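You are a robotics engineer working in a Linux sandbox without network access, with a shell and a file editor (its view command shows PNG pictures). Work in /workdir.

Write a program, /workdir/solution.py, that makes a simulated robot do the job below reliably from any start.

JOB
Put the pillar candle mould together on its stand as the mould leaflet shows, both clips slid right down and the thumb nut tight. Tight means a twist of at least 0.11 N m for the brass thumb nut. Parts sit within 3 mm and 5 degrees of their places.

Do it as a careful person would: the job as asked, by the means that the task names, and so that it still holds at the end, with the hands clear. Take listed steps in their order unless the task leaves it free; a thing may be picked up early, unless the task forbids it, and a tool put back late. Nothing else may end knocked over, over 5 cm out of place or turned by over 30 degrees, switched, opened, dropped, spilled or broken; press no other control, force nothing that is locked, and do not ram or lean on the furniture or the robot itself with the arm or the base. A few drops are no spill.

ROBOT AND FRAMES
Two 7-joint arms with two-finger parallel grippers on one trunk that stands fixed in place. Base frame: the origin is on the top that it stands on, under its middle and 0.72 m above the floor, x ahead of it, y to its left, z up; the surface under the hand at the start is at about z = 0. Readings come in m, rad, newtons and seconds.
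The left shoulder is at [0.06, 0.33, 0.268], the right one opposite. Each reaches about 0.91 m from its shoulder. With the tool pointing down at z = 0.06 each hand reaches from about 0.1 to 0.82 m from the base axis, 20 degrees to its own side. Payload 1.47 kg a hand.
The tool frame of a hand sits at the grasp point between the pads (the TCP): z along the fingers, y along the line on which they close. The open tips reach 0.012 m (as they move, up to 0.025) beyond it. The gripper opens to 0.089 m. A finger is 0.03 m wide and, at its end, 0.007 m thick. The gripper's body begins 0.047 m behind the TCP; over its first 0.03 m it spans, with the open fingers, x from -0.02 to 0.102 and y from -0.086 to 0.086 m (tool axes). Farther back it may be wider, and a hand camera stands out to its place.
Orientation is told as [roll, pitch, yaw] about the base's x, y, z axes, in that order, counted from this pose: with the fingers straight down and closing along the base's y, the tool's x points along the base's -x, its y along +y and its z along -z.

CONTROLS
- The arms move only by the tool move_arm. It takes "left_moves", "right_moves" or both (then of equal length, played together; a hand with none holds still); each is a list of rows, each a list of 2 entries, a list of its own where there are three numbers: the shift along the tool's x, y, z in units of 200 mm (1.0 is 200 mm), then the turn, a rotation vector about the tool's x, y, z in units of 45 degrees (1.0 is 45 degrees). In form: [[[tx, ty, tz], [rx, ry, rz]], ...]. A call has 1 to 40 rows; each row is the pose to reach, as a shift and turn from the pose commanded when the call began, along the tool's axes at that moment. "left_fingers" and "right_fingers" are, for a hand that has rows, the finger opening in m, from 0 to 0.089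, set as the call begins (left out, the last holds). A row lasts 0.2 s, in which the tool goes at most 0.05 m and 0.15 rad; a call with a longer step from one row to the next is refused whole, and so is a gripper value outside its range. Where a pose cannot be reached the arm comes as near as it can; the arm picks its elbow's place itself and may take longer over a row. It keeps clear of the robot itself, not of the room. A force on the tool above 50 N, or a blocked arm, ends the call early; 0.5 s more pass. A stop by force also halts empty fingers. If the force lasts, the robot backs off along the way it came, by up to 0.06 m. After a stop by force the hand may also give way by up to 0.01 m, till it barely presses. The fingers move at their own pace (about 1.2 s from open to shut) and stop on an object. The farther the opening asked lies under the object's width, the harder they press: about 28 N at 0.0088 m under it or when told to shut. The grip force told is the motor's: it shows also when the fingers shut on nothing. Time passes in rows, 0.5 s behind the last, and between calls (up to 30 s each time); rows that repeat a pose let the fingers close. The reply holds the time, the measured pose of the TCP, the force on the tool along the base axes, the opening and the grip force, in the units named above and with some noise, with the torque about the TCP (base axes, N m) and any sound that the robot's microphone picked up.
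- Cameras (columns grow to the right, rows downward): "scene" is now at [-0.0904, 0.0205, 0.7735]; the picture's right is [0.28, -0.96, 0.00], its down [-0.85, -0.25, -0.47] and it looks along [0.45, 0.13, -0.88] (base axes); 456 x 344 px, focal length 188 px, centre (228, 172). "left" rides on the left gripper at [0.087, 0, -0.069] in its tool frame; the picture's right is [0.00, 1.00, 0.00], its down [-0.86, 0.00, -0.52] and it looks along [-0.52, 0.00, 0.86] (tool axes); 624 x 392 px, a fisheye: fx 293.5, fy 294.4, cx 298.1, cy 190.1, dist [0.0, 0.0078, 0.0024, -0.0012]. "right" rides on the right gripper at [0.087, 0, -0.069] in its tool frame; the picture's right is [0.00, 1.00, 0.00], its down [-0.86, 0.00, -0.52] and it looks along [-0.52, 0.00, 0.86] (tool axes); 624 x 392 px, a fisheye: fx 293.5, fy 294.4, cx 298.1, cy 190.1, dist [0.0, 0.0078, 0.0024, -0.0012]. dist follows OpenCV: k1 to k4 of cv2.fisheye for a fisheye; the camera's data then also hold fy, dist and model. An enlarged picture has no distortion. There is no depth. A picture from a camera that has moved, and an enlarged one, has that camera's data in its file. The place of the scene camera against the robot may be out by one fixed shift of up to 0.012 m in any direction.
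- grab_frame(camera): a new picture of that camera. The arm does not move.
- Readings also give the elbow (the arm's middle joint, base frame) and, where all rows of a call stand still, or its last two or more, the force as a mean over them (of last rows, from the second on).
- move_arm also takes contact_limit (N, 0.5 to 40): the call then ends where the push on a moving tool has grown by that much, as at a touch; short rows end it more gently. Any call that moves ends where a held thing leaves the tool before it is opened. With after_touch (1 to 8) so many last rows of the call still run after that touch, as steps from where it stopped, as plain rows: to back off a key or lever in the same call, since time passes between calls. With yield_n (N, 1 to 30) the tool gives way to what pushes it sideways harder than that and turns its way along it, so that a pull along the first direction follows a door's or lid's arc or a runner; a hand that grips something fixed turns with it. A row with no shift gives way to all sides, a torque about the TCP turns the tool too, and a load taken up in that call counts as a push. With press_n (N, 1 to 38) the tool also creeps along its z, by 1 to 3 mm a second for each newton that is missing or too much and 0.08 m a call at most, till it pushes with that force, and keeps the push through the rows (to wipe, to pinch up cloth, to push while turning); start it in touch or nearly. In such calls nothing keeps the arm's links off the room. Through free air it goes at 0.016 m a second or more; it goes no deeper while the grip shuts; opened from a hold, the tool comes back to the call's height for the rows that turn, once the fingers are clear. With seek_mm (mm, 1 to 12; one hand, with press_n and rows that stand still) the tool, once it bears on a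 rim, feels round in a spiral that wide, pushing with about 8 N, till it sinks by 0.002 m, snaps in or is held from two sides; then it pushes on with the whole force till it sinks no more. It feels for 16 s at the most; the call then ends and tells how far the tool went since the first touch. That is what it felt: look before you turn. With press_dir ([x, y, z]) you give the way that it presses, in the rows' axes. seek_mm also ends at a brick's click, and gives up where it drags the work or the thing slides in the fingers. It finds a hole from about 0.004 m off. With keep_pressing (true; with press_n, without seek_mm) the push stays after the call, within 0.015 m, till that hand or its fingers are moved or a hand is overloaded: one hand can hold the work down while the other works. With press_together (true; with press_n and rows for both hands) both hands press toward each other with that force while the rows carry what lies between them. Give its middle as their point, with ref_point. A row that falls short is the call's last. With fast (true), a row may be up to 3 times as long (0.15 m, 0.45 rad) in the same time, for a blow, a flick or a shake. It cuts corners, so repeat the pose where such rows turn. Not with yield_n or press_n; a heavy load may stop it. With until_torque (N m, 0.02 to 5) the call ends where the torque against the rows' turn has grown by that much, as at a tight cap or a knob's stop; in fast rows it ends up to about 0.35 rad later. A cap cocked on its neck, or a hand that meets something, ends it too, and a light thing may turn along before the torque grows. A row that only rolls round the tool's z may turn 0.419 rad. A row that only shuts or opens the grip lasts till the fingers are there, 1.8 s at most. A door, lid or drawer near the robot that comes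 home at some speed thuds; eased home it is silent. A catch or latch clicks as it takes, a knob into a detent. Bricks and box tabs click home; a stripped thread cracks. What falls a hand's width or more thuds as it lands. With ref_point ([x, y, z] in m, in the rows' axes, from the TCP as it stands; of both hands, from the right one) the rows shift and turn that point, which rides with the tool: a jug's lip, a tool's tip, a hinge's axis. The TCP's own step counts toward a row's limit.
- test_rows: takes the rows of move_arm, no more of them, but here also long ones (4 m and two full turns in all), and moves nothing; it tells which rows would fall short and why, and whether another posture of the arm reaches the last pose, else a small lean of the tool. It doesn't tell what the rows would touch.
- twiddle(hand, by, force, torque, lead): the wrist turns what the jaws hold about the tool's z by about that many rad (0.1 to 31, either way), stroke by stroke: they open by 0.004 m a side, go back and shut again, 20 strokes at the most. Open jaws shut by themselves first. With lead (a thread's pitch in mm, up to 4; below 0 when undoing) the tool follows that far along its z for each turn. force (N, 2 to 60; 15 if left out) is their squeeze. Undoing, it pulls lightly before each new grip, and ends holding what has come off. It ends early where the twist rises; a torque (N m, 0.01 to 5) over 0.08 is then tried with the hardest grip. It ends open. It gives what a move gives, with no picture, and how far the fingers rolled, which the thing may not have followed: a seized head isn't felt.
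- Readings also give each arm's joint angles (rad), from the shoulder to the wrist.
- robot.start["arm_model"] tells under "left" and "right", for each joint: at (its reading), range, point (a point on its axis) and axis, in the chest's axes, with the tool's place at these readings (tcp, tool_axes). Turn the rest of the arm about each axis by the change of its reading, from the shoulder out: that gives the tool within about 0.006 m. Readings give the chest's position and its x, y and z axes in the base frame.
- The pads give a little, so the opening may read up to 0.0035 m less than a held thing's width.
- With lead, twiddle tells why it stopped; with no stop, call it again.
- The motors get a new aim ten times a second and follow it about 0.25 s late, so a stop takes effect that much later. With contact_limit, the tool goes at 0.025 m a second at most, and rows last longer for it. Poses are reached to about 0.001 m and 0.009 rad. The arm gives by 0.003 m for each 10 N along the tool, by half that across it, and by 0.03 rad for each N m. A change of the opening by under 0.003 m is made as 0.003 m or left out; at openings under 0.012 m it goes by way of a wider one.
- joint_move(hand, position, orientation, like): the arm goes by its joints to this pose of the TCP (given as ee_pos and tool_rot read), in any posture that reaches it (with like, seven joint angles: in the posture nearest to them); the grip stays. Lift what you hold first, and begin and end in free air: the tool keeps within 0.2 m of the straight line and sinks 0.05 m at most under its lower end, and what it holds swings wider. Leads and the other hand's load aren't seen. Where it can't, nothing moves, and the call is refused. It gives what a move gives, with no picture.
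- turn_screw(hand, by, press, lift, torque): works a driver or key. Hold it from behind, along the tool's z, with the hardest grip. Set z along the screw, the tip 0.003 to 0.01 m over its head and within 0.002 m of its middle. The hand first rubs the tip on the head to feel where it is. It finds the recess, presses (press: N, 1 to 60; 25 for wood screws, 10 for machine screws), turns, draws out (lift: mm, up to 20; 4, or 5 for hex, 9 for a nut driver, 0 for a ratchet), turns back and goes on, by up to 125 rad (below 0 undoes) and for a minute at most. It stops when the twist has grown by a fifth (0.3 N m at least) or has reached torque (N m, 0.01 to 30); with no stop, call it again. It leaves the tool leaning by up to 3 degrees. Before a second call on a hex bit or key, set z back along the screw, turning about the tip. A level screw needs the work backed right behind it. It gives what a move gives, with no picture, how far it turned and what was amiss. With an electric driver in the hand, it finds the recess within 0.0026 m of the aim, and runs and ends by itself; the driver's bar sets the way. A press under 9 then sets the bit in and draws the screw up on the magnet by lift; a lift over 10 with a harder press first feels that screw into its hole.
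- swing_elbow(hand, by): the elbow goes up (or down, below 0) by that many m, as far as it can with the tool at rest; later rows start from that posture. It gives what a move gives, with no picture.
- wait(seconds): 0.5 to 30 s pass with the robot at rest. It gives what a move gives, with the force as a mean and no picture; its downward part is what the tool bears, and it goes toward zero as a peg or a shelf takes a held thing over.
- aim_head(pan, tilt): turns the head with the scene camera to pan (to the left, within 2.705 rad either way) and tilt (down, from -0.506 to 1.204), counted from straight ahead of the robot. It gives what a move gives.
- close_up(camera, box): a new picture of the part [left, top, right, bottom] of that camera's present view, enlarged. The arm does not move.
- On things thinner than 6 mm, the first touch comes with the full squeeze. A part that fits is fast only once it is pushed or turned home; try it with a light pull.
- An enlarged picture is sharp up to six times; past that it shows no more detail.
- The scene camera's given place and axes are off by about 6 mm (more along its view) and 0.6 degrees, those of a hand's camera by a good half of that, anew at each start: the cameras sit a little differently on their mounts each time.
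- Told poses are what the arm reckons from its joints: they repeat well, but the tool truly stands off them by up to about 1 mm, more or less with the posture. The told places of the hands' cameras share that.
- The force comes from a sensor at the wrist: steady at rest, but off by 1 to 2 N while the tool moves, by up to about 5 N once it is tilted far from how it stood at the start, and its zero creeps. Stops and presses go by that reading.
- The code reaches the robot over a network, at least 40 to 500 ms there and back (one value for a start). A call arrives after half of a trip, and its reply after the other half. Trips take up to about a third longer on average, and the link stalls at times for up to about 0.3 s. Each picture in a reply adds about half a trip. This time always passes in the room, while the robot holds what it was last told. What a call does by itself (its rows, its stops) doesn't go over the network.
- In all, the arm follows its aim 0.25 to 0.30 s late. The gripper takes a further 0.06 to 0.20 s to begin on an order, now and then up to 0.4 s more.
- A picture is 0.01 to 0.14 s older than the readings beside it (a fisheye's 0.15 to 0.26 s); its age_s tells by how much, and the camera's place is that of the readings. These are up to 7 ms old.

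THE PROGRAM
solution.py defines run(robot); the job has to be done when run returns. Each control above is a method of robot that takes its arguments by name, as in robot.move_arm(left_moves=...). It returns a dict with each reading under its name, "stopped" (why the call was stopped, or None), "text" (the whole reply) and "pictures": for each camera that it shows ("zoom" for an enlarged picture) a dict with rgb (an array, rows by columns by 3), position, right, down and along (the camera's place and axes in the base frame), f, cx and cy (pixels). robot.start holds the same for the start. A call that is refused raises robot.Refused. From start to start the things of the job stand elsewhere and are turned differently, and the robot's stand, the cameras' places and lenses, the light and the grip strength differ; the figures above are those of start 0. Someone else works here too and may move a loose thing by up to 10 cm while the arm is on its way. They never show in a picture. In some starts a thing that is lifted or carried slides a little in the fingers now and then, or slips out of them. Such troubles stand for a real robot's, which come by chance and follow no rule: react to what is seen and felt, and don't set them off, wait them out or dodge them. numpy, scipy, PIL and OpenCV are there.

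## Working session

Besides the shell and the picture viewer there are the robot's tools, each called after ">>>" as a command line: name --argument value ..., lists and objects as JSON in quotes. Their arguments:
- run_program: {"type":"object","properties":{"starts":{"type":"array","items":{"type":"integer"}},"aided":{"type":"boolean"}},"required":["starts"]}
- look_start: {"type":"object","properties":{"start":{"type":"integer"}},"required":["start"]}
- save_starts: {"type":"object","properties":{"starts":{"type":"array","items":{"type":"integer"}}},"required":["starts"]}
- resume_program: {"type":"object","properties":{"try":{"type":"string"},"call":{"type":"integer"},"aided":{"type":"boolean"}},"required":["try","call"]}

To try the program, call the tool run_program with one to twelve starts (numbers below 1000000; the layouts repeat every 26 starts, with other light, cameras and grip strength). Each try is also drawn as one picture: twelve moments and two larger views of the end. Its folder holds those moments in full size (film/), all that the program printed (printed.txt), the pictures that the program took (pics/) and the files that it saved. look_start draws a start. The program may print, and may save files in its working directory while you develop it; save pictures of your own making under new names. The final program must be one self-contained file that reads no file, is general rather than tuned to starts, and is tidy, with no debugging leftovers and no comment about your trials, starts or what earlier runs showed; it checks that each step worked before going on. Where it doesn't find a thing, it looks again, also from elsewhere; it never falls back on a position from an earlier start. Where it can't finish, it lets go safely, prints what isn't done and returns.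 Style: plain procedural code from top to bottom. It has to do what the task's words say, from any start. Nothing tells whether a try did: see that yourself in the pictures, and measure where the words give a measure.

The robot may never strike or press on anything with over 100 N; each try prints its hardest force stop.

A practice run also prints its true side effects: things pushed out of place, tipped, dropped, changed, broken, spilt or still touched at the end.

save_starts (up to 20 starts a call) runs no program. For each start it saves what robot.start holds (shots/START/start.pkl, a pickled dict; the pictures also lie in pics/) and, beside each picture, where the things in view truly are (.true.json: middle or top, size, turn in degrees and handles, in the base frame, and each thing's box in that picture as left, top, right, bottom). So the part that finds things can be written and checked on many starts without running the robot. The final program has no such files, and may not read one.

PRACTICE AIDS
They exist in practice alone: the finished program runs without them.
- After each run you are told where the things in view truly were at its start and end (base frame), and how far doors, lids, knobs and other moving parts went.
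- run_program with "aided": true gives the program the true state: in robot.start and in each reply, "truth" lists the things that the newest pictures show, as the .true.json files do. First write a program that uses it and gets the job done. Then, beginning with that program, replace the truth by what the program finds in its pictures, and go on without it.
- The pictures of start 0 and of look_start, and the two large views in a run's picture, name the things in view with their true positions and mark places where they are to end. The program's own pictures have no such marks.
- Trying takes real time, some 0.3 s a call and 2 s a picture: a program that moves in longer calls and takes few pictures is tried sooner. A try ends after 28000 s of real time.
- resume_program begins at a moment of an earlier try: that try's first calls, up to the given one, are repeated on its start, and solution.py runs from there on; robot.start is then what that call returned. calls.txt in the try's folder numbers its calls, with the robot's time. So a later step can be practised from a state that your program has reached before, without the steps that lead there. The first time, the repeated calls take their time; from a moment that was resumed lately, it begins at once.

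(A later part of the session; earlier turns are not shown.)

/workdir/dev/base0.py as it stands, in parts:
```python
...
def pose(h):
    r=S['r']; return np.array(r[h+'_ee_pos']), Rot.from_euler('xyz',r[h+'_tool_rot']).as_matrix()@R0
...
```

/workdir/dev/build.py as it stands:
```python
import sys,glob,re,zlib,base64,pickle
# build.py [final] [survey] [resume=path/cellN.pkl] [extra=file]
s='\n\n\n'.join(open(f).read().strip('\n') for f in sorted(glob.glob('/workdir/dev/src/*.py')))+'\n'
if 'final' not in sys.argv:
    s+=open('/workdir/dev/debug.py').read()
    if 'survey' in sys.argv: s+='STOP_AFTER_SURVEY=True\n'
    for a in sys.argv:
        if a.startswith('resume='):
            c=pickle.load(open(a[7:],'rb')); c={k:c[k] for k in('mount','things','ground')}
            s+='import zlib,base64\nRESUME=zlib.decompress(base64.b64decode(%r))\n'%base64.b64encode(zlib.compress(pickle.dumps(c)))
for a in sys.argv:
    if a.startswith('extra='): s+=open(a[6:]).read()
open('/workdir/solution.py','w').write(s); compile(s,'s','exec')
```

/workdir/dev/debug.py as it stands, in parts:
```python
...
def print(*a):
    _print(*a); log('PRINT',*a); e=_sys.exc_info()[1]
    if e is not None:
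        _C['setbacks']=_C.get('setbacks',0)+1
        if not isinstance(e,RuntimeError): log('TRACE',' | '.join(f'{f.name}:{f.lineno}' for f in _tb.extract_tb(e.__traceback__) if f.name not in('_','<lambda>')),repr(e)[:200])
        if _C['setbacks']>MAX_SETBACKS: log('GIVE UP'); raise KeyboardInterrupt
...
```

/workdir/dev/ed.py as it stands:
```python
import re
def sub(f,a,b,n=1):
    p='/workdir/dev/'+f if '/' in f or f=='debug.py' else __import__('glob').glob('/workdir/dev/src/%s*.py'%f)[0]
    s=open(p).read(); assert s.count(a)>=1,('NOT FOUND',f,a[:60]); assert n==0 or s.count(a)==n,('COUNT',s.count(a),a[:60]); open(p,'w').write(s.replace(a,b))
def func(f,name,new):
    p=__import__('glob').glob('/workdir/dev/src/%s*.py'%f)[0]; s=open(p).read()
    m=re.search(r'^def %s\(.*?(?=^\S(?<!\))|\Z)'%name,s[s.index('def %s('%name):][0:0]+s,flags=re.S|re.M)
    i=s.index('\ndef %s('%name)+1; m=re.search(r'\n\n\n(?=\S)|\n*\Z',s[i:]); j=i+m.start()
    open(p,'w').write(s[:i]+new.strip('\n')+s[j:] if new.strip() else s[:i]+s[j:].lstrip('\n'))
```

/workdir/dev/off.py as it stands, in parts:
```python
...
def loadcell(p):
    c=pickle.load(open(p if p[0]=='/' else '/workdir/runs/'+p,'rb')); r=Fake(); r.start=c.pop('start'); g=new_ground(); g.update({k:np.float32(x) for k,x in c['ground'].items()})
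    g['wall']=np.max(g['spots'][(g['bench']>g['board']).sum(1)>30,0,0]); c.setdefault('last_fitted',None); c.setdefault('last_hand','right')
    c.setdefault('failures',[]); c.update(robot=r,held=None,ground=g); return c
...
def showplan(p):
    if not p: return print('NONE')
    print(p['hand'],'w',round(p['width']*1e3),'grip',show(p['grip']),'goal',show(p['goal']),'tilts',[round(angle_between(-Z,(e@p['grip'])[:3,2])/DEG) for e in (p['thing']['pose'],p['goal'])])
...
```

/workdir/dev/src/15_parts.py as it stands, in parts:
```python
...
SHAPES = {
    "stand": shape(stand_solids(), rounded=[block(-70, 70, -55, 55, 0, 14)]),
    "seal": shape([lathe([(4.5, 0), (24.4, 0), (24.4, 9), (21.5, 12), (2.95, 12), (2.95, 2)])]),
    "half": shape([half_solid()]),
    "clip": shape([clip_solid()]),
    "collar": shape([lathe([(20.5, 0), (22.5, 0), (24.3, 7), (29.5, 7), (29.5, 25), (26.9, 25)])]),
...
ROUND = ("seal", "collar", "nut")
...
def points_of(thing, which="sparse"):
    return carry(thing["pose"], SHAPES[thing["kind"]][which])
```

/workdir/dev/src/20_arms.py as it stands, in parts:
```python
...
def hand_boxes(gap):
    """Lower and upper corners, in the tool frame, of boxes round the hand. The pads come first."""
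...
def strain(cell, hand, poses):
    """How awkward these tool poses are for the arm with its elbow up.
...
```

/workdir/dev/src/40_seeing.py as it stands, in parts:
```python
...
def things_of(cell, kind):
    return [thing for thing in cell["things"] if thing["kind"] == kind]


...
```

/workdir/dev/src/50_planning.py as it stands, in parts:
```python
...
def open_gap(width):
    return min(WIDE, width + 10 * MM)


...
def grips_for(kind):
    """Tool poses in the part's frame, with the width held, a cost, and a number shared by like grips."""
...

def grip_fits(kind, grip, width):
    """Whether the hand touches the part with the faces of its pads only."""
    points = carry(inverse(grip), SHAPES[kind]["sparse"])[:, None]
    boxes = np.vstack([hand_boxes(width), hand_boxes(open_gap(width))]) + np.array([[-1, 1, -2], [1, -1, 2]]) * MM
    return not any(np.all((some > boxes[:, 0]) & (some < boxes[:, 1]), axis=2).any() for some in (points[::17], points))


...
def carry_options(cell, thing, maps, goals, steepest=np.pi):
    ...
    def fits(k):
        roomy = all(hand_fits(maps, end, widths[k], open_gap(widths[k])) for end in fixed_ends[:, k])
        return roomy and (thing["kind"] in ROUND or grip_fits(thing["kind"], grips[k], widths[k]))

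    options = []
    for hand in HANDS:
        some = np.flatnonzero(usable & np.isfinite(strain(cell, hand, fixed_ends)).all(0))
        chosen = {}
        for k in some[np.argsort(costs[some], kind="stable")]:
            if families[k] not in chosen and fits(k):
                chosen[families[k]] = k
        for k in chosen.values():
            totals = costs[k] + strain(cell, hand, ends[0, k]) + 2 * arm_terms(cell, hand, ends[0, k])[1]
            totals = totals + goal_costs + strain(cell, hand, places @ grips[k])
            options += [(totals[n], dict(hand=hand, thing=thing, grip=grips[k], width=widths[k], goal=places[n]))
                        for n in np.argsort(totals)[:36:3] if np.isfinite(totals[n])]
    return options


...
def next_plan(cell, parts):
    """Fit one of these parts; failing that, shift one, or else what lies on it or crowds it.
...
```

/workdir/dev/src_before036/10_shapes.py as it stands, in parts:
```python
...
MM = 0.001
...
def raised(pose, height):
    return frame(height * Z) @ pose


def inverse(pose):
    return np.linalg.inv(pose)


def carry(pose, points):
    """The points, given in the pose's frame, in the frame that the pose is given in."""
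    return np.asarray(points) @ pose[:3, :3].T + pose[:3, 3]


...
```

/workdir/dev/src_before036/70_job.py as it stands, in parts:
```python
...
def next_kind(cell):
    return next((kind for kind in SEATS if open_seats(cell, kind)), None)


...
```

>>> run_program --starts '[1040,1044,1050,1051,1052,1045,1054,1061]'

```text
start 1040: the program ran to its end; ended at 996 s after 376 calls; force stops 0; side effects: none; picture: runs/038_start1040/film.png
truly, at the start (base frame, m): red rubber seal middle [0.244, 0.215, 0.012], turned -67.0 degrees; mould half middle [0.175, 0.335, 0.04], turned 83.0 degrees; blue mould clip middle [0.299, -0.232, 0.041], turned -87.0 degrees; mould half middle [0.312, 0.218, 0.046], turned -79.0 degrees; blue mould clip middle [0.296, -0.167, 0.041], turned -87.0 degrees; yellow pouring collar middle [0.307, 0.326, 0.016], turned -17.0 degrees; centring bar middle [0.181, -0.164, 0.011], turned 24.0 degrees; brass thumb nut middle [0.242, -0.261, 0.012], turned -87.0 degrees; mould leaflet middle [0.526, -0.309, 0.133], turned -95.0 degrees; mould clip board middle [0.249, -0.234, 0.012], turned -87.0 degrees; mould shell board middle [0.273, 0.2, 0.003], turned -64.0 degrees; mould stand middle [0.235, -0.04, 0.066], turned -90.0 degrees
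truly, at the end (base frame, m): red rubber seal middle [0.235, -0.04, 0.02], turned -119.0 degrees; mould half middle [0.221, -0.04, 0.054], turned 90.0 degrees; blue mould clip middle [0.236, -0.003, 0.057], turned 90.0 degrees; mould half middle [0.249, -0.04, 0.054], turned -90.0 degrees; blue mould clip middle [0.235, -0.078, 0.057], turned -90.0 degrees; yellow pouring collar middle [0.235, -0.039, 0.099], turned -94.0 degrees; centring bar middle [0.235, -0.04, 0.117], turned -89.0 degrees; brass thumb nut middle [0.235, -0.04, 0.128], turned -106.0 degrees; drilled craft stick middle [0.32, 0.498, 0.015], turned -90.0 degrees; sticky-footed wick middle [0.2, 0.501, 0.037], turned 0.0 degrees; drilled craft stick middle [0.32, 0.546, 0.015], turned -90.0 degrees; mould leaflet middle [0.526, -0.309, 0.133], turned -95.0 degrees; sticky-footed wick middle [0.2, 0.547, 0.037], turned 0.0 degrees; stick board middle [0.32, 0.57, 0.007], turned -90.0 degrees; drilled craft stick middle [0.32, 0.594, 0.015], turned -90.0 degrees; sticky-footed wick middle [0.2, 0.593, 0.037], turned 0.0 degrees
Setback: the collar is not between the fingers.
The mould is assembled and the nut is tight.

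start 1044: the program ran to its end; ended at 1062 s after 505 calls; force stops 0; side effects: none; picture: runs/038_start1044/film.png
truly, at the start (base frame, m): red rubber seal middle [0.376, 0.163, 0.012], turned -36.0 degrees; mould half middle [0.278, 0.266, 0.046], turned 34.0 degrees; blue mould clip middle [0.35, -0.299, 0.041], turned -95.0 degrees; mould half middle [0.384, 0.273, 0.046], turned 47.0 degrees; blue mould clip middle [0.356, -0.235, 0.041], turned -95.0 degrees; yellow pouring collar middle [0.237, 0.167, 0.017], turned -129.0 degrees; centring bar middle [0.364, -0.384, 0.011], turned 75.0 degrees; brass thumb nut middle [0.218, -0.334, 0.012], turned -171.0 degrees; mould leaflet middle [0.62, -0.364, 0.133], turned -93.0 degrees; mould clip board middle [0.3, -0.295, 0.012], turned -95.0 degrees; mould stand middle [0.285, -0.09, 0.066], turned -90.0 degrees; mould shell board middle [0.323, 0.254, 0.003], turned -85.0 degrees
truly, at the end (base frame, m): red rubber seal middle [0.285, -0.09, 0.02], turned -49.0 degrees; mould half middle [0.271, -0.09, 0.054], turned 91.0 degrees; blue mould clip middle [0.284, -0.052, 0.057], turned 90.0 degrees; mould half middle [0.299, -0.09, 0.054], turned -89.0 degrees; blue mould clip middle [0.285, -0.128, 0.057], turned -90.0 degrees; yellow pouring collar middle [0.285, -0.091, 0.099], turned 176.0 degrees; centring bar middle [0.285, -0.09, 0.117], turned 89.0 degrees; brass thumb nut middle [0.285, -0.09, 0.128], turned -141.0 degrees; sticky-footed wick middle [0.25, 0.451, 0.037], turned 0.0 degrees; drilled craft stick middle [0.37, 0.448, 0.015], turned -90.0 degrees; sticky-footed wick middle [0.25, 0.497, 0.037], turned 0.0 degrees; drilled craft stick middle [0.37,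 0.496, 0.015], turned -90.0 degrees; sticky-footed wick middle [0.25, 0.543, 0.037], turned 0.0 degrees; drilled craft stick middle [0.37, 0.544, 0.015], turned -90.0 degrees; stick board middle [0.37, 0.52, 0.007], turned -90.0 degrees; wick plate middle [0.25, 0.52, 0.002], turned -90.0 degrees
Setback: a part slipped out of the fingers on the way.
Setback: a part slipped out of the fingers on the way.
Setback: the seal is not between the fingers.
The mould is assembled and the nut is tight.

start 1050: the program ran to its end; ended at 955 s after 394 calls; force stops 0; side effects: none; picture: runs/038_start1050/film.png
truly, at the start (base frame, m): red rubber seal middle [0.286, 0.195, 0.011], turned -9.0 degrees; mould half middle [0.191, 0.311, 0.045], turned 6.0 degrees; blue mould clip middle [0.306, -0.262, 0.041], turned -101.0 degrees; mould half middle [0.307, 0.328, 0.046], turned -23.0 degrees; blue mould clip middle [0.319, -0.198, 0.041], turned -101.0 degrees; yellow pouring collar middle [0.198, 0.229, 0.019], turned 69.0 degrees; centring bar middle [0.288, -0.338, 0.011], turned -132.0 degrees; brass thumb nut middle [0.242, -0.293, 0.012], turned -87.0 degrees; mould leaflet middle [0.533, -0.355, 0.133], turned -91.0 degrees; mould clip board middle [0.257, -0.252, 0.012], turned -101.0 degrees; mould stand middle [0.235, -0.04, 0.066], turned -90.0 degrees
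truly, at the end (base frame, m): red rubber seal middle [0.235, -0.04, 0.02], turned 18.0 degrees; mould half middle [0.221, -0.04, 0.054], turned 90.0 degrees; blue mould clip middle [0.235, -0.002, 0.057], turned 91.0 degrees; mould half middle [0.249, -0.041, 0.054], turned -90.0 degrees; blue mould clip middle [0.235, -0.079, 0.057], turned -90.0 degrees; yellow pouring collar middle [0.235, -0.041, 0.099], turned 71.0 degrees; centring bar middle [0.235, -0.04, 0.117], turned -90.0 degrees; brass thumb nut middle [0.235, -0.04, 0.128], turned -53.0 degrees; drilled craft stick middle [0.32, 0.498, 0.015], turned -90.0 degrees; mould leaflet middle [0.533, -0.355, 0.133], turned -91.0 degrees; sticky-footed wick middle [0.2, 0.501, 0.037], turned 0.0 degrees; drilled craft stick middle [0.32, 0.546, 0.015], turned -90.0 degrees; mould shell board middle [0.274, 0.309, 0.003], turned -95.0 degrees; sticky-footed wick middle [0.2, 0.547, 0.037], turned 0.0 degrees; stick board middle [0.32, 0.57, 0.007], turned -90.0 degrees; drilled craft stick middle [0.32, 0.594, 0.015], turned -90.0 degrees
Setback: the fingers did not get down to the half.
Setback: the fingers did not get down to the half.
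The mould is assembled and the nut is tight.

start 1051: the program ran to its end; ended at 909 s after 341 calls; force stops 0; side effects: none; picture: runs/038_start1051/film.png
truly, at the start (base frame, m): red rubber seal middle [0.358, 0.359, 0.01], turned -123.0 degrees; mould half middle [0.192, 0.236, 0.046], turned -66.0 degrees; blue mould clip middle [0.297, -0.251, 0.041], turned -92.0 degrees; mould half middle [0.281, 0.332, 0.046], turned -77.0 degrees; blue mould clip middle [0.299, -0.186, 0.041], turned -92.0 degrees; yellow pouring collar middle [0.279, 0.22, 0.019], turned -26.0 degrees; centring bar middle [0.288, -0.332, 0.011], turned -148.0 degrees; brass thumb nut middle [0.176, -0.276, 0.012], turned -39.0 degrees; mould leaflet middle [0.541, -0.297, 0.133], turned -80.0 degrees; mould clip board middle [0.247, -0.249, 0.012], turned -92.0 degrees; mould stand middle [0.235, -0.04, 0.066], turned -90.0 degrees; mould shell board middle [0.259, 0.3, 0.003], turned -94.0 degrees
truly, at the end (base frame, m): red rubber seal middle [0.235, -0.04, 0.02], turned 148.0 degrees; mould half middle [0.249, -0.04, 0.054], turned -90.0 degrees; blue mould clip middle [0.235, -0.003, 0.057], turned 90.0 degrees; mould half middle [0.221, -0.04, 0.054], turned 90.0 degrees; blue mould clip middle [0.235, -0.078, 0.057], turned -90.0 degrees; yellow pouring collar middle [0.235, -0.041, 0.099], turned -56.0 degrees; centring bar middle [0.235, -0.04, 0.117], turned -90.0 degrees; brass thumb nut middle [0.235, -0.04, 0.128], turned -11.0 degrees; drilled craft stick middle [0.32, 0.498, 0.015], turned -90.0 degrees; sticky-footed wick middle [0.2, 0.501, 0.037], turned 0.0 degrees; drilled craft stick middle [0.32, 0.546, 0.015], turned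 -90.0 degrees; sticky-footed wick middle [0.2, 0.547, 0.037], turned 0.0 degrees; mould shell board middle [0.259, 0.3, 0.003], turned -94.0 degrees; mould leaflet middle [0.541, -0.297, 0.133], turned -80.0 degrees; stick board middle [0.32, 0.57, 0.007], turned -90.0 degrees; drilled craft stick middle [0.32, 0.594, 0.015], turned -90.0 degrees
The mould is assembled and the nut is tight.

start 1052: the program ran to its end; ended at 771 s after 305 calls; force stops 0; side effects: none; picture: runs/038_start1052/film.png
truly, at the start (base frame, m): red rubber seal middle [0.3, 0.179, 0.011], turned 122.0 degrees; mould half middle [0.175, 0.384, 0.045], turned 93.0 degrees; blue mould clip middle [0.31, -0.25, 0.041], turned -90.0 degrees; mould half middle [0.289, 0.324, 0.046], turned -11.0 degrees; blue mould clip middle [0.31, -0.185, 0.041], turned -90.0 degrees; yellow pouring collar middle [0.173, 0.188, 0.017], turned -25.0 degrees; centring bar middle [0.242, -0.169, 0.011], turned -59.0 degrees; brass thumb nut middle [0.197, -0.369, 0.006], turned 45.0 degrees; mould leaflet middle [0.565, -0.333, 0.133], turned -87.0 degrees; mould clip board middle [0.26, -0.25, 0.012], turned -90.0 degrees; mould stand middle [0.235, -0.04, 0.066], turned -90.0 degrees; mould shell board middle [0.247, 0.285, 0.003], turned -87.0 degrees
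truly, at the end (base frame, m): red rubber seal middle [0.235, -0.04, 0.02], turned 150.0 degrees; mould half middle [0.221, -0.04, 0.054], turned 90.0 degrees; blue mould clip middle [0.236, -0.002, 0.057], turned 90.0 degrees; mould half middle [0.249, -0.04, 0.054], turned -90.0 degrees; blue mould clip middle [0.234, -0.078, 0.057], turned -90.0 degrees; yellow pouring collar middle [0.235, -0.041, 0.099], turned -93.0 degrees; centring bar middle [0.235, -0.04, 0.117], turned -90.0 degrees; brass thumb nut middle [0.235, -0.04, 0.128], turned 168.0 degrees; drilled craft stick middle [0.32, 0.498, 0.015], turned -90.0 degrees; sticky-footed wick middle [0.2, 0.501, 0.037], turned 0.0 degrees; drilled craft stick middle [0.32, 0.546, 0.015], turned -90.0 degrees; sticky-footed wick middle [0.2, 0.547, 0.037], turned 0.0 degrees; stick board middle [0.32, 0.57, 0.007], turned -90.0 degrees; drilled craft stick middle [0.32, 0.594, 0.015], turned -90.0 degrees; mould leaflet middle [0.565, -0.333, 0.133], turned -87.0 degrees; mould shell board middle [0.247, 0.285, 0.003], turned -87.0 degrees
The mould is assembled and the nut is tight.

start 1045: the program ran to its end; ended at 856 s after 331 calls; force stops 0; side effects: none; picture: runs/038_start1045/film.png
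truly, at the start (base frame, m): red rubber seal middle [0.309, 0.228, 0.012], turned 69.0 degrees; mould half middle [0.272, 0.294, 0.046], turned -174.0 degrees; blue mould clip middle [0.36, -0.314, 0.041], turned -89.0 degrees; mould half middle [0.428, 0.247, 0.014], turned 97.0 degrees; blue mould clip middle [0.359, -0.249, 0.041], turned -89.0 degrees; yellow pouring collar middle [0.22, 0.228, 0.019], turned 7.0 degrees; centring bar middle [0.214, -0.374, 0.009], turned -62.0 degrees; brass thumb nut middle [0.303, -0.402, 0.012], turned 27.0 degrees; mould leaflet middle [0.588, -0.389, 0.133], turned -86.0 degrees; mould stand middle [0.285, -0.09, 0.066], turned -90.0 degrees; mould clip board middle [0.31, -0.315, 0.012], turned -89.0 degrees
truly, at the end (base frame, m): red rubber seal middle [0.285, -0.09, 0.02], turned 35.0 degrees; mould half middle [0.299, -0.09, 0.054], turned -90.0 degrees; blue mould clip middle [0.285, -0.052, 0.057], turned 90.0 degrees; mould half middle [0.272, -0.09, 0.054], turned 90.0 degrees; blue mould clip middle [0.285, -0.128, 0.057], turned -90.0 degrees; yellow pouring collar middle [0.285, -0.09, 0.099], turned -34.0 degrees; centring bar middle [0.285, -0.09, 0.117], turned -89.0 degrees; brass thumb nut middle [0.285, -0.09, 0.128], turned 148.0 degrees; sticky-footed wick middle [0.25, 0.451, 0.037], turned 0.0 degrees; drilled craft stick middle [0.37, 0.448, 0.015], turned -90.0 degrees; sticky-footed wick middle [0.25, 0.497, 0.037], turned 0.0 degrees; drilled craft stick middle [0.37, 0.496, 0.015], turned -90.0 degrees; sticky-footed wick middle [0.25, 0.543, 0.037], turned 0.0 degrees; drilled craft stick middle [0.37, 0.544, 0.015], turned -90.0 degrees; stick board middle [0.37, 0.52, 0.007], turned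 -90.0 degrees; mould clip board middle [0.31, -0.315, 0.012], turned -89.0 degrees
The mould is assembled and the nut is tight.

start 1054: the program ran to its end; ended at 1506 s after 661 calls; force stops 0; side effects: none; picture: runs/038_start1054/film.png
truly, at the start (base frame, m): red rubber seal middle [0.17, 0.306, 0.011], turned -65.0 degrees; mould half middle [0.213, 0.452, 0.016], turned 4.0 degrees; blue mould clip middle [0.293, -0.29, 0.041], turned -96.0 degrees; mould half middle [0.256, 0.239, 0.046], turned 63.0 degrees; blue mould clip middle [0.3, -0.226, 0.041], turned -96.0 degrees; yellow pouring collar middle [0.332, 0.207, 0.019], turned 93.0 degrees; centring bar middle [0.164, -0.263, 0.011], turned 163.0 degrees; brass thumb nut middle [0.235, -0.31, 0.012], turned 160.0 degrees; mould leaflet middle [0.494, -0.324, 0.133], turned -100.0 degrees; mould clip board middle [0.243, -0.285, 0.012], turned -96.0 degrees; mould stand middle [0.235, -0.04, 0.066], turned -90.0 degrees
truly, at the end (base frame, m): red rubber seal middle [0.235, -0.04, 0.02], turned -122.0 degrees; mould half middle [0.249, -0.04, 0.054], turned -90.0 degrees; blue mould clip middle [0.236, -0.003, 0.057], turned 90.0 degrees; mould half middle [0.221, -0.04, 0.054], turned 90.0 degrees; blue mould clip middle [0.236, -0.079, 0.057], turned -90.0 degrees; yellow pouring collar middle [0.235, -0.041, 0.099], turned 64.0 degrees; centring bar middle [0.235, -0.04, 0.117], turned -90.0 degrees; brass thumb nut middle [0.235, -0.04, 0.128], turned -166.0 degrees; mould leaflet middle [0.494, -0.324, 0.133], turned -100.0 degrees; drilled craft stick middle [0.32, 0.498, 0.015], turned -90.0 degrees; sticky-footed wick middle [0.2, 0.501, 0.037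], turned 0.0 degrees; drilled craft stick middle [0.32, 0.546, 0.015], turned -90.0 degrees; sticky-footed wick middle [0.2, 0.547, 0.037], turned 0.0 degrees; stick board middle [0.32, 0.57, 0.007], turned -90.0 degrees; drilled craft stick middle [0.32, 0.594, 0.015], turned -90.0 degrees; mould shell board middle [0.26, 0.285, 0.003], turned -90.0 degrees
Setback: a part slipped out of the fingers on the way.
Setback: a part slipped out of the fingers on the way.
Setback: a part slipped out of the fingers on the way.
Setback: a part slipped out of the fingers on the way.
Setback: a part slipped out of the fingers on the way.
Setback: a part slipped out of the fingers on the way.
The mould is assembled and the nut is tight.

start 1061: the program ran to its end; ended at 779 s after 334 calls; force stops 0; side effects: none; picture: runs/038_start1061/film.png
truly, at the start (base frame, m): red rubber seal middle [0.278, 0.25, 0.012], turned 97.0 degrees; mould half middle [0.2, 0.368, 0.046], turned -164.0 degrees; blue mould clip middle [0.296, -0.243, 0.041], turned -83.0 degrees; mould half middle [0.372, 0.362, 0.014], turned 100.0 degrees; blue mould clip middle [0.288, -0.178, 0.041], turned -83.0 degrees; yellow pouring collar middle [0.173, 0.198, 0.017], turned 145.0 degrees; centring bar middle [0.328, -0.18, 0.009], turned 93.0 degrees; brass thumb nut middle [0.198, -0.34, 0.012], turned -174.0 degrees; mould leaflet middle [0.472, -0.279, 0.133], turned -92.0 degrees; mould clip board middle [0.246, -0.249, 0.012], turned -83.0 degrees; mould stand middle [0.235, -0.04, 0.066], turned -90.0 degrees
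truly, at the end (base frame, m): red rubber seal middle [0.235, -0.04, 0.02], turned 59.0 degrees; mould half middle [0.221, -0.041, 0.054], turned 90.0 degrees; blue mould clip middle [0.235, -0.003, 0.057], turned 90.0 degrees; mould half middle [0.249, -0.041, 0.054], turned -90.0 degrees; blue mould clip middle [0.235, -0.078, 0.057], turned -90.0 degrees; yellow pouring collar middle [0.236, -0.041, 0.099], turned 118.0 degrees; centring bar middle [0.235, -0.04, 0.117], turned 90.0 degrees; brass thumb nut middle [0.235, -0.04, 0.128], turned -134.0 degrees; drilled craft stick middle [0.32, 0.498, 0.015], turned -90.0 degrees; mould leaflet middle [0.472, -0.279, 0.133], turned -92.0 degrees; sticky-footed wick middle [0.2, 0.501, 0.037], turned 0.0 degrees; drilled craft stick middle [0.32, 0.546, 0.015], turned -90.0 degrees; sticky-footed wick middle [0.2, 0.547, 0.037], turned 0.0 degrees; stick board middle [0.32, 0.57, 0.007], turned -90.0 degrees; drilled craft stick middle [0.32, 0.594, 0.015], turned -90.0 degrees; mould shell board middle [0.255, 0.278, 0.003], turned -81.0 degrees
The mould is assembled and the nut is tight.
```

```bash
cd /workdir; cat runs/038*/log.txt | grep -c "leant\|TRACE"; grep -E -B7 "did not get down" runs/038_start1050/log.txt | cut -c1-230; grep "_plan half" runs/038_start1050/log.txt | cut -c1-210; echo; grep -E "_plan|PRINT|held thing" runs/038_start1054/log.txt | cut -c1-200 | sed 's/err.*elbow//' | head -30
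```

```text
0
[141] ADVANCE half t=321.2 real=299
[141] fitting_plan half [195.6, 302.0, 4.3] [6.0, -5.2, 6.0] 0.5s NONE
[143] shifting_plan half [195.6, 302.0, 4.3] [6.0, -5.2, 6.0] 4.9s left w 5 grip [51.8, 2.9, 29.6] [180.0, 15.0, 0.0] goal [417.1, 81.9, 0.0] [0.0, 0.0, 75.0] tilts [11, 15]
[143]   pick_up
[145]     m032 collar  0.99 d=0.4mm 0.2deg [198.4, 229.8, 6.1] [0.1, -0.1, 13.0]  
[146]     m033 half  0.79 d=0.7mm 0.1deg [195.1, 302.2, 3.8] [6.0, -5.3, 6.1] sure 50 
[148]       move left [244.6, 306.2, 109.2] err [0.9, -1.0, 71.0] F [0.2, -0.1, 0.1] open 0.0148 {'contact_limit': 6} elbow 0.52 stopped in row 6 (left hand): the force on the tool changed by as much as was asked; the commanded po
[148] PRINT Setback: the fingers did not get down to the half.
--
[173]     m039 bar  0.94 d=0.5mm 0.3deg [287.8, -337.1, 5.6] [1.7, 0.2, 48.1] sure 0 
[174] fitting_plan half [194.4, 302.1, 4.0] [5.8, -5.0, 9.0] 0.5s NONE
[175] shifting_plan half [194.4, 302.1, 4.0] [5.8, -5.0, 9.0] 3.1s left w 80 grip [0.0, -13.2, 37.0] [180.0, 30.0, -90.0] goal [415.7, 92.5, 0.0] [0.0, 0.0, 120.0] tilts [36, 30]
[175]   pick_up
[176]     unseen collar
[177]     m040 half  0.84 d=1.0mm 0.4deg [195.3, 302.4, 4.2] [5.9, -5.3, 8.7] sure 61 
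[179]       move left [194.8, 285.2, 89.0] err [0.1, 0.1, 49.6] F [0.0, 0.1, 1.2] open 0.0884 {'contact_limit': 6} elbow 0.54 stopped in row 10 (left hand): the force on the tool changed by as much as was asked; the commanded pose
[179] PRINT Setback: the fingers did not get down to the half.
[117] fitting_plan half [301.2, 316.0, 6.1] [0.4, 0.2, -22.9] 14.1s left w 80 grip [0.0, 3.6, 79.4] [-180.0, 5.0, 90.0] goal [235.5, -39.6, 15.4] [-3.0, 0.0, -90.1] tilts [5, 8]
[141] fitting_plan half [195.6, 302.0, 4.3] [6.0, -5.2, 6.0] 0.5s NONE
[143] shifting_plan half [195.6, 302.0, 4.3] [6.0, -5.2, 6.0] 4.9s left w 5 grip [51.8, 2.9, 29.6] [180.0, 15.0, 0.0] goal [417.1, 81.9, 0.0] [0.0, 0.0, 75.0] tilts [11, 15]
[174] fitting_plan half [194.4, 302.1, 4.0] [5.8, -5.0, 9.0] 0.5s NONE
[175] shifting_plan half [194.4, 302.1, 4.0] [5.8, -5.0, 9.0] 3.1s left w 80 grip [0.0, -13.2, 37.0] [180.0, 30.0, -90.0] goal [415.7, 92.5, 0.0] [0.0, 0.0, 120.0] tilts [36, 30]
[204] fitting_plan half [196.1, 302.3, 4.5] [6.0, -5.2, 10.8] 0.5s NONE
[205] shifting_plan half [196.1, 302.3, 4.5] [6.0, -5.2, 10.8] 3.2s left w 80 grip [0.0, -8.6, 84.1] [180.0, 10.0, -90.0] goal [415.7, 92.5, 0.0] [0.0, 0.0, 120.0] tilts [17, 10]
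[226] fitting_plan half [416.9, 93.4, 0.8] [0.2, -0.1, 120.2] 1.8s left w 80 grip [0.0, 13.9, 83.5] [180.0, 10.0, -90.0] goal [235.0, -39.6, 15.4] [-3.0, 0.0, 89.9] tilts [10, 7]

[65] fitting_plan seal [172.0, 304.8, 5.1] [0.2, -12.3, -1.8] 3.5s left w 49 grip [4.1, 0.0, 29.6] [180.0, 30.0, 0.0] goal [234.7, -40.3, 128.5] [0.0, 0.0, -60.0] tilts [18, 30]
[127] fitting_plan half [268.3, 231.3, 7.8] [0.1, -0.2, 62.6] 15.0s left w 80 grip [0.0, 2.2, 79.4] [180.0, 5.0, -90.0] goal [234.4, -40.3, 15.4] [-3.0, 0.0, 90.0] tilts [5, 2]
[150] fitting_plan half [214.5, 411.8, 27.3] [-87.2, 0.2, 3.6] 0.0s NONE
[151] shifting_plan half [214.5, 411.8, 27.3] [-87.2, 0.2, 3.6] 2.8s left w 80 grip [0.0, -8.6, 43.1] [180.0, -75.0, 90.0] goal [509.9, 340.1, 27.9] [-90.0, 0.0, 165.0] tilts [12, 15]
[161]       move left [499.4, 297.0, 68.7]  0.55 stopped in row 10 (left hand): the held thing left the tool; the commanded pose is now the
[161] PRINT Setback: a part slipped out of the fingers on the way.
[211] fitting_plan half [509.1, 343.3, 25.7] [-89.4, 3.1, 165.7] 0.0s NONE
[212] shifting_plan half [509.1, 343.3, 25.7] [-89.4, 3.1, 165.7] 1.0s left w 80 grip [0.0, -7.8, 49.0] [180.0, 50.0, -90.0] goal [468.5, 265.3, 0.0] [0.0, 0.0, -30.0] tilts [39, 50]
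[235] fitting_plan half [468.7, 265.4, 0.1] [0.6, 0.0, -30.0] 2.1s left w 80 grip [-0.0, 16.3, 75.3] [-180.0, 5.0, 90.0] goal [234.9, -40.3, 15.4] [-3.0, 0.0, -90.0] tilts [4, 8]
[245]       move left [324.1, 6.3, 212.1]  0.56 heard: thud stopped in row 23 (left hand): the held thing left the tool; the commanded pos
[245] PRINT Setback: a part slipped out of the fingers on the way.
[278] fitting_plan half [234.0, -40.2, 23.9] [-23.3, 0.3, 92.6] 9.1s right w 80 grip [0.0, -0.2, 82.5] [180.0, 15.0, -90.0] goal [234.4, -40.3, 15.4] [-3.0, 0.0, 90.0] tilts [8, 12]
[301] fitting_plan half [327.1, 20.3, -1.0] [71.9, 0.9, -79.5] 0.0s NONE
[302] shifting_plan half [327.1, 20.3, -1.0] [71.9, 0.9, -79.5] 2.7s right w 80 grip [0.0, 33.4, 40.0] [-90.0, 0.0, 180.0] goal [427.5, 21.5, -0.2] [90.0, 0.0, 180.0] tilts [18, 0]
[321] fitting_plan half [428.0, 22.4, -0.6] [90.1, -0.5, -179.7] 0.0s NONE
[322] shifting_plan half [428.0, 22.4, -0.6] [90.1, -0.5, -179.7] 0.8s left w 80 grip [-0.0, 24.4, 39.6] [-180.0, 45.0, 90.0] goal [415.3, 54.5, 0.0] [0.0, 0.0, -60.0] tilts [45, 45]
[333]       move left [432.7, 64.2, 157.7]  0.54 heard: thud, thud stopped in row 20 (left hand): the held thing left the tool; the comman
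[333] PRINT Setback: a part slipped out of the fingers on the way.
[366] fitting_plan half [360.1, 6.1, 4.2] [84.1, -4.4, -129.3] 0.0s NONE
[367] shifting_plan half [360.1, 6.1, 4.2] [84.1, -4.4, -129.3] 0.9s right w 80 grip [-0.0, 20.9, 30.3] [180.0, -45.0, -90.0] goal [415.7, 54.5, 0.0] [0.0, 0.0, 60.0] tilts [39, 45]
[393] fitting_plan half [416.2, 54.1, 0.5] [0.0, 0.1, 60.0] 6.1s right w 80 grip [-0.0, 16.6, 74.1] [-180.0, 10.0, 90.0] goal [234.9, -40.3, 15.4] [-3.0, 0.0, -90.0] tilts [10, 13]
[418] fitting_plan clip [300.5, -226.2, 4.9] [0.1, -0.1, -95.9] 7.2s right w 19 grip [9.0, 0.0, 61.0] [-180.0, 0.0, -180.0] goal [234.7, -78.1, 22.0] [0.0, 0.0, -90.0] tilts [0, 0]
[447] fitting_plan clip [293.1, -290.3, 5.8] [0.0, -0.2, -96.1] 3.7s right w 19 grip [11.2, 0.0, 60.1] [180.0, 5.0, 0.0] goal [234.7, -2.5, 22.0] [0.0, 0.0, 90.0] tilts [5, 5]
[474] fitting_plan collar [332.3, 205.9, 6.3] [-0.0, -0.0, 2.0] 3.6s left w 59 grip [-0.0, -0.0, 30.0] [180.0, 0.0, -30.0] goal [234.7, -40.3, 87.0] [0.0, 0.0, -30.0] tilts [0, 0]
[483]       move left [331.6, 182.5, 129.7]  0.55 stopped in row 5 (left hand): the held thing left the tool; the commanded pose is now 
[483] PRINT Setback: a part slipped out of the fingers on the way.
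[506] fitting_plan collar [337.9, 219.1, 5.9] [-0.0, -0.0, -5.4] 3.2s left w 59 grip [-0.0, -0.0, 30.0] [-180.0, 0.0, -15.0] goal [234.7, -40.3, 87.0] [0.0, 0.0, -45.0] tilts [0, 0]
[515]       move left [277.3, 10.3, 181.0]  0.56 heard: thud stopped in row 15 (left hand): the held thing left the tool; the commanded pos
[515] PRINT Setback: a part slipped out of the fingers on the way.
[538] fitting_plan collar [326.7, 80.9, 0.4] [0.1, -0.2, -3.2] 3.1s left w 59 grip [-0.0, -0.0, 30.0] [180.0, 0.0, -45.0] goal [234.7, -40.3, 87.0] [0.0, 0.0, -15.0] tilts [0, 0]
```

```bash
cd /workdir && cat > /tmp/e3.py <<'E'
import sys; sys.path.insert(0,'/workdir/dev')
from ed import *
func('50','grip_fits','''def any_inside(points, boxes):
    return any(np.all((some > boxes[:, 0]) & (some < boxes[:, 1]), axis=2).any()
               for some in (points[::17, None], points[:, None]))


def grip_fits(kind, grip, width):
    """Whether the hand touches the part with the faces of its pads only."""
    boxes = np.vstack([hand_boxes(width), hand_boxes(open_gap(width))]) + np.array([[-1, 1, -2], [1, -1, 2]]) * MM
    return kind in ROUND or not any_inside(carry(inverse(grip), SHAPES[kind]["sparse"]), boxes)


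def brushes(thing, pose, width):
    """Whether the open pads would brush the part as they come straight down to this pose."""
    pads = hand_boxes(open_gap(width))[:2] + np.array([[-1], [1]]) * MM
    return thing["kind"] not in ROUND and any(any_inside(carry(inverse(raised(pose, height)), points_of(thing)), pads)
                                              for height in np.arange(0.005, 0.08, 0.01))
''')
sub('50','''        return roomy and (thing["kind"] in ROUND or grip_fits(thing["kind"], grips[k], widths[k]))
''','''        return roomy and grip_fits(thing["kind"], grips[k], widths[k])
''')
sub('50','''            totals = totals + goal_costs + strain(cell, hand, places @ grips[k])
''','''            totals += 3 * brushes(thing, ends[0, k], widths[k]) + goal_costs + strain(cell, hand, places @ grips[k])
''')
E
python3 /tmp/e3.py; cat > /tmp/t6.py <<'E'
exec(open('/workdir/dev/off.py').read())
b0=brushes
for f in ['038_start1050/cell141','038_start1054/cell150','038_start1054/cell301','038_start1054/cell321','036_start119/cell188','036_start119/cell241','036_start119/cell414','036_start59/cell183']:
    try: c=loadcell(f+'.pkl')
    except Exception as e: print(f,'missing'); continue
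    parts=[t for t in things_of(c,next_kind(c)) if t['loose']]; grips_for(parts[0]['kind'])
    for brushes in (lambda *a:False,b0):
        t=time.time(); p=next_plan(c,parts); print(f[4:],'%.1fs'%(time.time()-t),end=' '); showplan(p)
E
python3 /tmp/t6.py | cut -c1-170; awk 'length>120' dev/src/*.py
```

```text
start1050/cell141 1.9s left w 5 grip [51.8, 2.9, 29.6] [180.0, 15.0, 0.0] goal [417.1, 81.9, 0.0] [0.0, 0.0, 75.0] tilts [11, 15]
start1050/cell141 2.0s left w 5 grip [51.3, 2.9, 81.7] [180.0, 15.0, 0.0] goal [417.1, 81.9, 0.0] [0.0, 0.0, 75.0] tilts [11, 15]
start1054/cell150 1.3s left w 80 grip [0.0, -8.6, 43.1] [180.0, -75.0, 90.0] goal [509.9, 340.1, 27.9] [-90.0, 0.0, 165.0] tilts [12, 15]
start1054/cell150 1.5s left w 80 grip [0.0, -8.6, 43.1] [180.0, -75.0, 90.0] goal [509.9, 340.1, 27.9] [-90.0, 0.0, 165.0] tilts [12, 15]
start1054/cell301 1.3s right w 80 grip [0.0, 33.4, 40.0] [-90.0, 0.0, 180.0] goal [427.5, 21.5, -0.2] [90.0, 0.0, 180.0] tilts [18, 0]
start1054/cell301 1.7s right w 80 grip [0.0, 33.4, 40.0] [-90.0, 0.0, 180.0] goal [427.5, 21.5, -0.2] [90.0, 0.0, 180.0] tilts [18, 0]
start1054/cell321 0.3s left w 80 grip [-0.0, 24.4, 39.6] [-180.0, 45.0, 90.0] goal [415.3, 54.5, 0.0] [0.0, 0.0, -60.0] tilts [45, 45]
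start1054/cell321 0.4s left w 80 grip [-0.0, 24.4, 39.6] [-180.0, 45.0, 90.0] goal [415.3, 54.5, 0.0] [0.0, 0.0, -60.0] tilts [45, 45]
start119/cell188 0.7s left w 80 grip [-6.7, 34.4, 40.0] [-90.0, 0.0, -170.0] goal [519.5, 290.9, -0.2] [90.0, 0.0, -150.0] tilts [10, 10]
start119/cell188 0.7s left w 80 grip [-6.7, 34.4, 40.0] [-90.0, 0.0, -170.0] goal [519.5, 290.9, -0.2] [90.0, 0.0, -150.0] tilts [10, 10]
start119/cell241 0.3s left w 80 grip [-0.0, 23.6, 68.0] [-180.0, 60.0, 90.0] goal [506.5, 337.7, 0.0] [0.0, 0.0, 150.0] tilts [30, 60]
start119/cell241 0.4s left w 80 grip [-0.0, 23.6, 68.0] [-180.0, 60.0, 90.0] goal [506.5, 337.7, 0.0] [0.0, 0.0, 150.0] tilts [30, 60]
start119/cell414 1.9s right w 19 grip [11.2, 0.0, 60.1] [-180.0, -5.0, -180.0] goal [234.4, -77.8, 22.1] [0.0, 0.0, -90.1] tilts [5, 5]
start119/cell414 2.1s right w 19 grip [11.2, 0.0, 60.1] [-180.0, -5.0, -180.0] goal [234.4, -77.8, 22.1] [0.0, 0.0, -90.1] tilts [5, 5]
start59/cell183 4.7s left w 80 grip [0.0, 3.6, 48.4] [180.0, -5.0, -90.0] goal [396.5, -166.7, 0.0] [0.0, 0.0, -30.0] tilts [4, 5]
start59/cell183 5.6s left w 80 grip [0.0, 3.6, 48.4] [180.0, -5.0, -90.0] goal [396.5, -166.7, 0.0] [0.0, 0.0, -30.0] tilts [4, 5]
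```

```bash
cd /workdir && for f in $(grep -l " w 5 grip" runs/0*/log.txt); do echo $f; grep -A22 " w 5 grip" $f | grep -E " w 5 grip|held|PRINT" | cut -c1-170 | head -6; done
```

```text
runs/022_start1/log.txt
[136] shifting_plan half [167.9, 426.8, 6.5] [-0.1, -0.1, -139.5] 3.0s left w 5 grip [-51.3, 2.9, 81.7] [-180.0, 15.0, -180.0] goal [427.5, 435.5, 0.0] [0.0, 0.0, 180.0] 
[147]     m032 half held 0.89 d=1.6mm 1.3deg [427.9, 433.8, 30.2] [-0.1, 0.1, -178.7] sure 157 
[166]     m036 half held 0.78 d=0.6mm 0.4deg [184.8, 11.1, 144.1] [-3.3, 0.1, 90.4] sure 224 
runs/022_start7/log.txt
[107] shifting_plan half [133.8, -0.7, 6.1] [0.7, -0.3, 69.3] 6.9s right w 5 grip [-47.0, 2.9, 81.6] [180.0, 0.0, 0.0] goal [420.5, -118.7, 0.0] [0.0, 0.0, -30.0] tilts [
[118]     m026 half held 0.94 d=1.1mm 0.8deg [420.2, -117.6, 30.4] [0.0, -0.2, -28.9] sure 78 
[137]     m030 half held 0.83 d=1.1mm 0.2deg [184.6, -389.6, 144.2] [-3.4, -0.1, -89.9] sure 202 
runs/025_start1/log.txt
[133] shifting_plan half [167.9, 427.0, 6.3] [-0.1, -0.0, -139.5] 9.2s left w 5 grip [-48.5, 2.9, 83.8] [-180.0, 5.0, -180.0] goal [427.5, 435.5, 0.0] [0.0, 0.0, 180.0] t
[142]     m032 half held 0.90 d=0.4mm 0.9deg [166.3, 426.2, 36.1] [-0.1, -0.2, -138.8] sure 149 
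[144]     m033 half held 0.88 d=0.5mm 0.2deg [426.6, 435.5, 29.5] [0.3, 0.2, -179.9] sure 149 
[161]     m037 half held 0.87 d=0.6mm 0.2deg [427.8, 436.3, 29.7] [0.4, -0.0, -179.9] sure 216 
[163]     m038 half held 0.85 d=0.4mm 0.3deg [183.6, 10.6, 144.6] [-3.1, 0.2, 90.3] sure 216 
runs/025_start7/log.txt
[110] shifting_plan half [133.9, -0.2, 5.8] [0.5, -0.2, 69.1] 23.8s right w 5 grip [-47.0, 2.9, 81.6] [180.0, 0.0, 0.0] goal [420.5, -118.7, 0.0] [0.0, 0.0, -30.0] tilts 
[119]     m032 half held 0.87 d=1.4mm 0.8deg [133.2, -0.6, 35.6] [0.1, -0.0, 70.2] sure 89 
[121]     m033 half held 0.95 d=0.4mm 0.3deg [419.5, -117.8, 28.4] [0.1, 0.2, -29.5] sure 89 
[138]     m037 half held 0.85 d=0.9mm 0.1deg [421.0, -118.4, 28.7] [-0.0, -0.1, -29.7] sure 215 
[140]     m038 half held 0.81 d=0.5mm 0.2deg [183.9, -389.5, 144.0] [-3.2, 0.2, -89.9] sure 215 
runs/028_start27/log.txt
[175] shifting_plan half [167.6, 427.0, 6.5] [-0.2, -0.1, -139.6] 7.0s left w 5 grip [-48.5, 2.9, 83.8] [-180.0, 5.0, -180.0] goal [427.5, 435.5, 0.0] [0.0, 0.0, 180.0] t
[184]     m044 half held 0.89 d=0.5mm 0.7deg [167.0, 425.6, 35.7] [0.2, -0.7, -138.9] sure 182 
[186]     m045 half held 0.85 d=0.5mm 0.4deg [426.5, 435.7, 29.8] [0.1, 0.0, -179.5] sure 182 
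[203]     m049 half held 0.84 d=0.8mm 0.2deg [428.6, 436.2, 29.8] [0.4, -0.2, -179.8] sure 246 
[205]     m050 half held 0.77 d=0.7mm 0.5deg [184.5, 10.3, 144.8] [-2.6, 0.6, 90.6] sure 246 
runs/029_start27/log.txt
[219] shifting_plan half [167.7, 427.2, 6.3] [-0.2, -0.0, -139.7] 7.4s left w 5 grip [-48.5, 2.9, 83.8] [-180.0, 5.0, -180.0] goal [391.7, 116.5, 0.0] [0.0, 0.0, 120.0] t
[228]     m054 half held 0.87 d=1.7mm 0.5deg [168.8, 425.8, 35.4] [0.1, -0.1, -139.3] sure 127 
[230]     m055 half held 0.86 d=1.2mm 0.5deg [389.8, 115.7, 31.5] [0.2, 0.4, 120.5] sure 127 
[247]     m059 half held 0.82 d=0.7mm 0.9deg [392.2, 115.3, 29.2] [0.7, 0.2, 120.9] sure 196 
[249]     m060 half held 0.77 d=0.8mm 0.3deg [185.0, 11.2, 145.0] [-3.1, 0.3, 90.4] sure 196 
runs/033_start53/log.txt
[136] shifting_plan half [168.4, 426.9, 6.3] [-0.2, -0.2, -139.6] 8.3s left w 5 grip [-48.5, 2.9, 83.8] [-180.0, 5.0, -180.0] goal [391.7, 116.5, 0.0] [0.0, 0.0, 120.0] t
[145]     m034 half held 0.88 d=1.8mm 0.8deg [167.4, 425.8, 35.2] [0.2, -0.4, -138.8] sure 115 
[147]     m035 half held 0.90 d=0.6mm 0.3deg [391.7, 116.6, 30.9] [-0.1, -0.1, 120.2] sure 115 
[164]     m039 half held 0.86 d=1.2mm 0.2deg [392.3, 117.1, 30.1] [0.5, 0.1, 120.3] sure 184 
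[166]     m040 half held 0.84 d=0.8mm 0.2deg [183.8, 9.9, 143.0] [-2.9, -0.0, 90.3] sure 184 
runs/033_start59/log.txt
[143] shifting_plan half [134.0, -1.2, 5.8] [0.6, -0.2, 69.3] 19.1s right w 5 grip [-47.0, 2.9, 81.6] [180.0, 0.0, 0.0] goal [369.6, -284.4, 0.0] [0.0, 0.0, -45.0] tilts 
[152]     m043 half held 0.83 d=1.3mm 0.7deg [132.4, -1.5, 35.8] [0.4, 0.1, 70.1] sure 78 
[153]       move right [114.3, -44.2, 286.0] err [-224.5, 205.2, 173.8] F [0.1, 0.1, 0.1] open 0.0 {} elbow 0.49 heard: thud stopped in row 8 (right hand): the held thing
[153] PRINT Setback: a part slipped out of the fingers on the way.
runs/038_start1050/log.txt
[143] shifting_plan half [195.6, 302.0, 4.3] [6.0, -5.2, 6.0] 4.9s left w 5 grip [51.8, 2.9, 29.6] [180.0, 15.0, 0.0] goal [417.1, 81.9, 0.0] [0.0, 0.0, 75.0] tilts [11, 
[148] PRINT Setback: the fingers did not get down to the half.
```

```bash
cd /workdir && python3 dev/build.py
```

```text
(no output)
```

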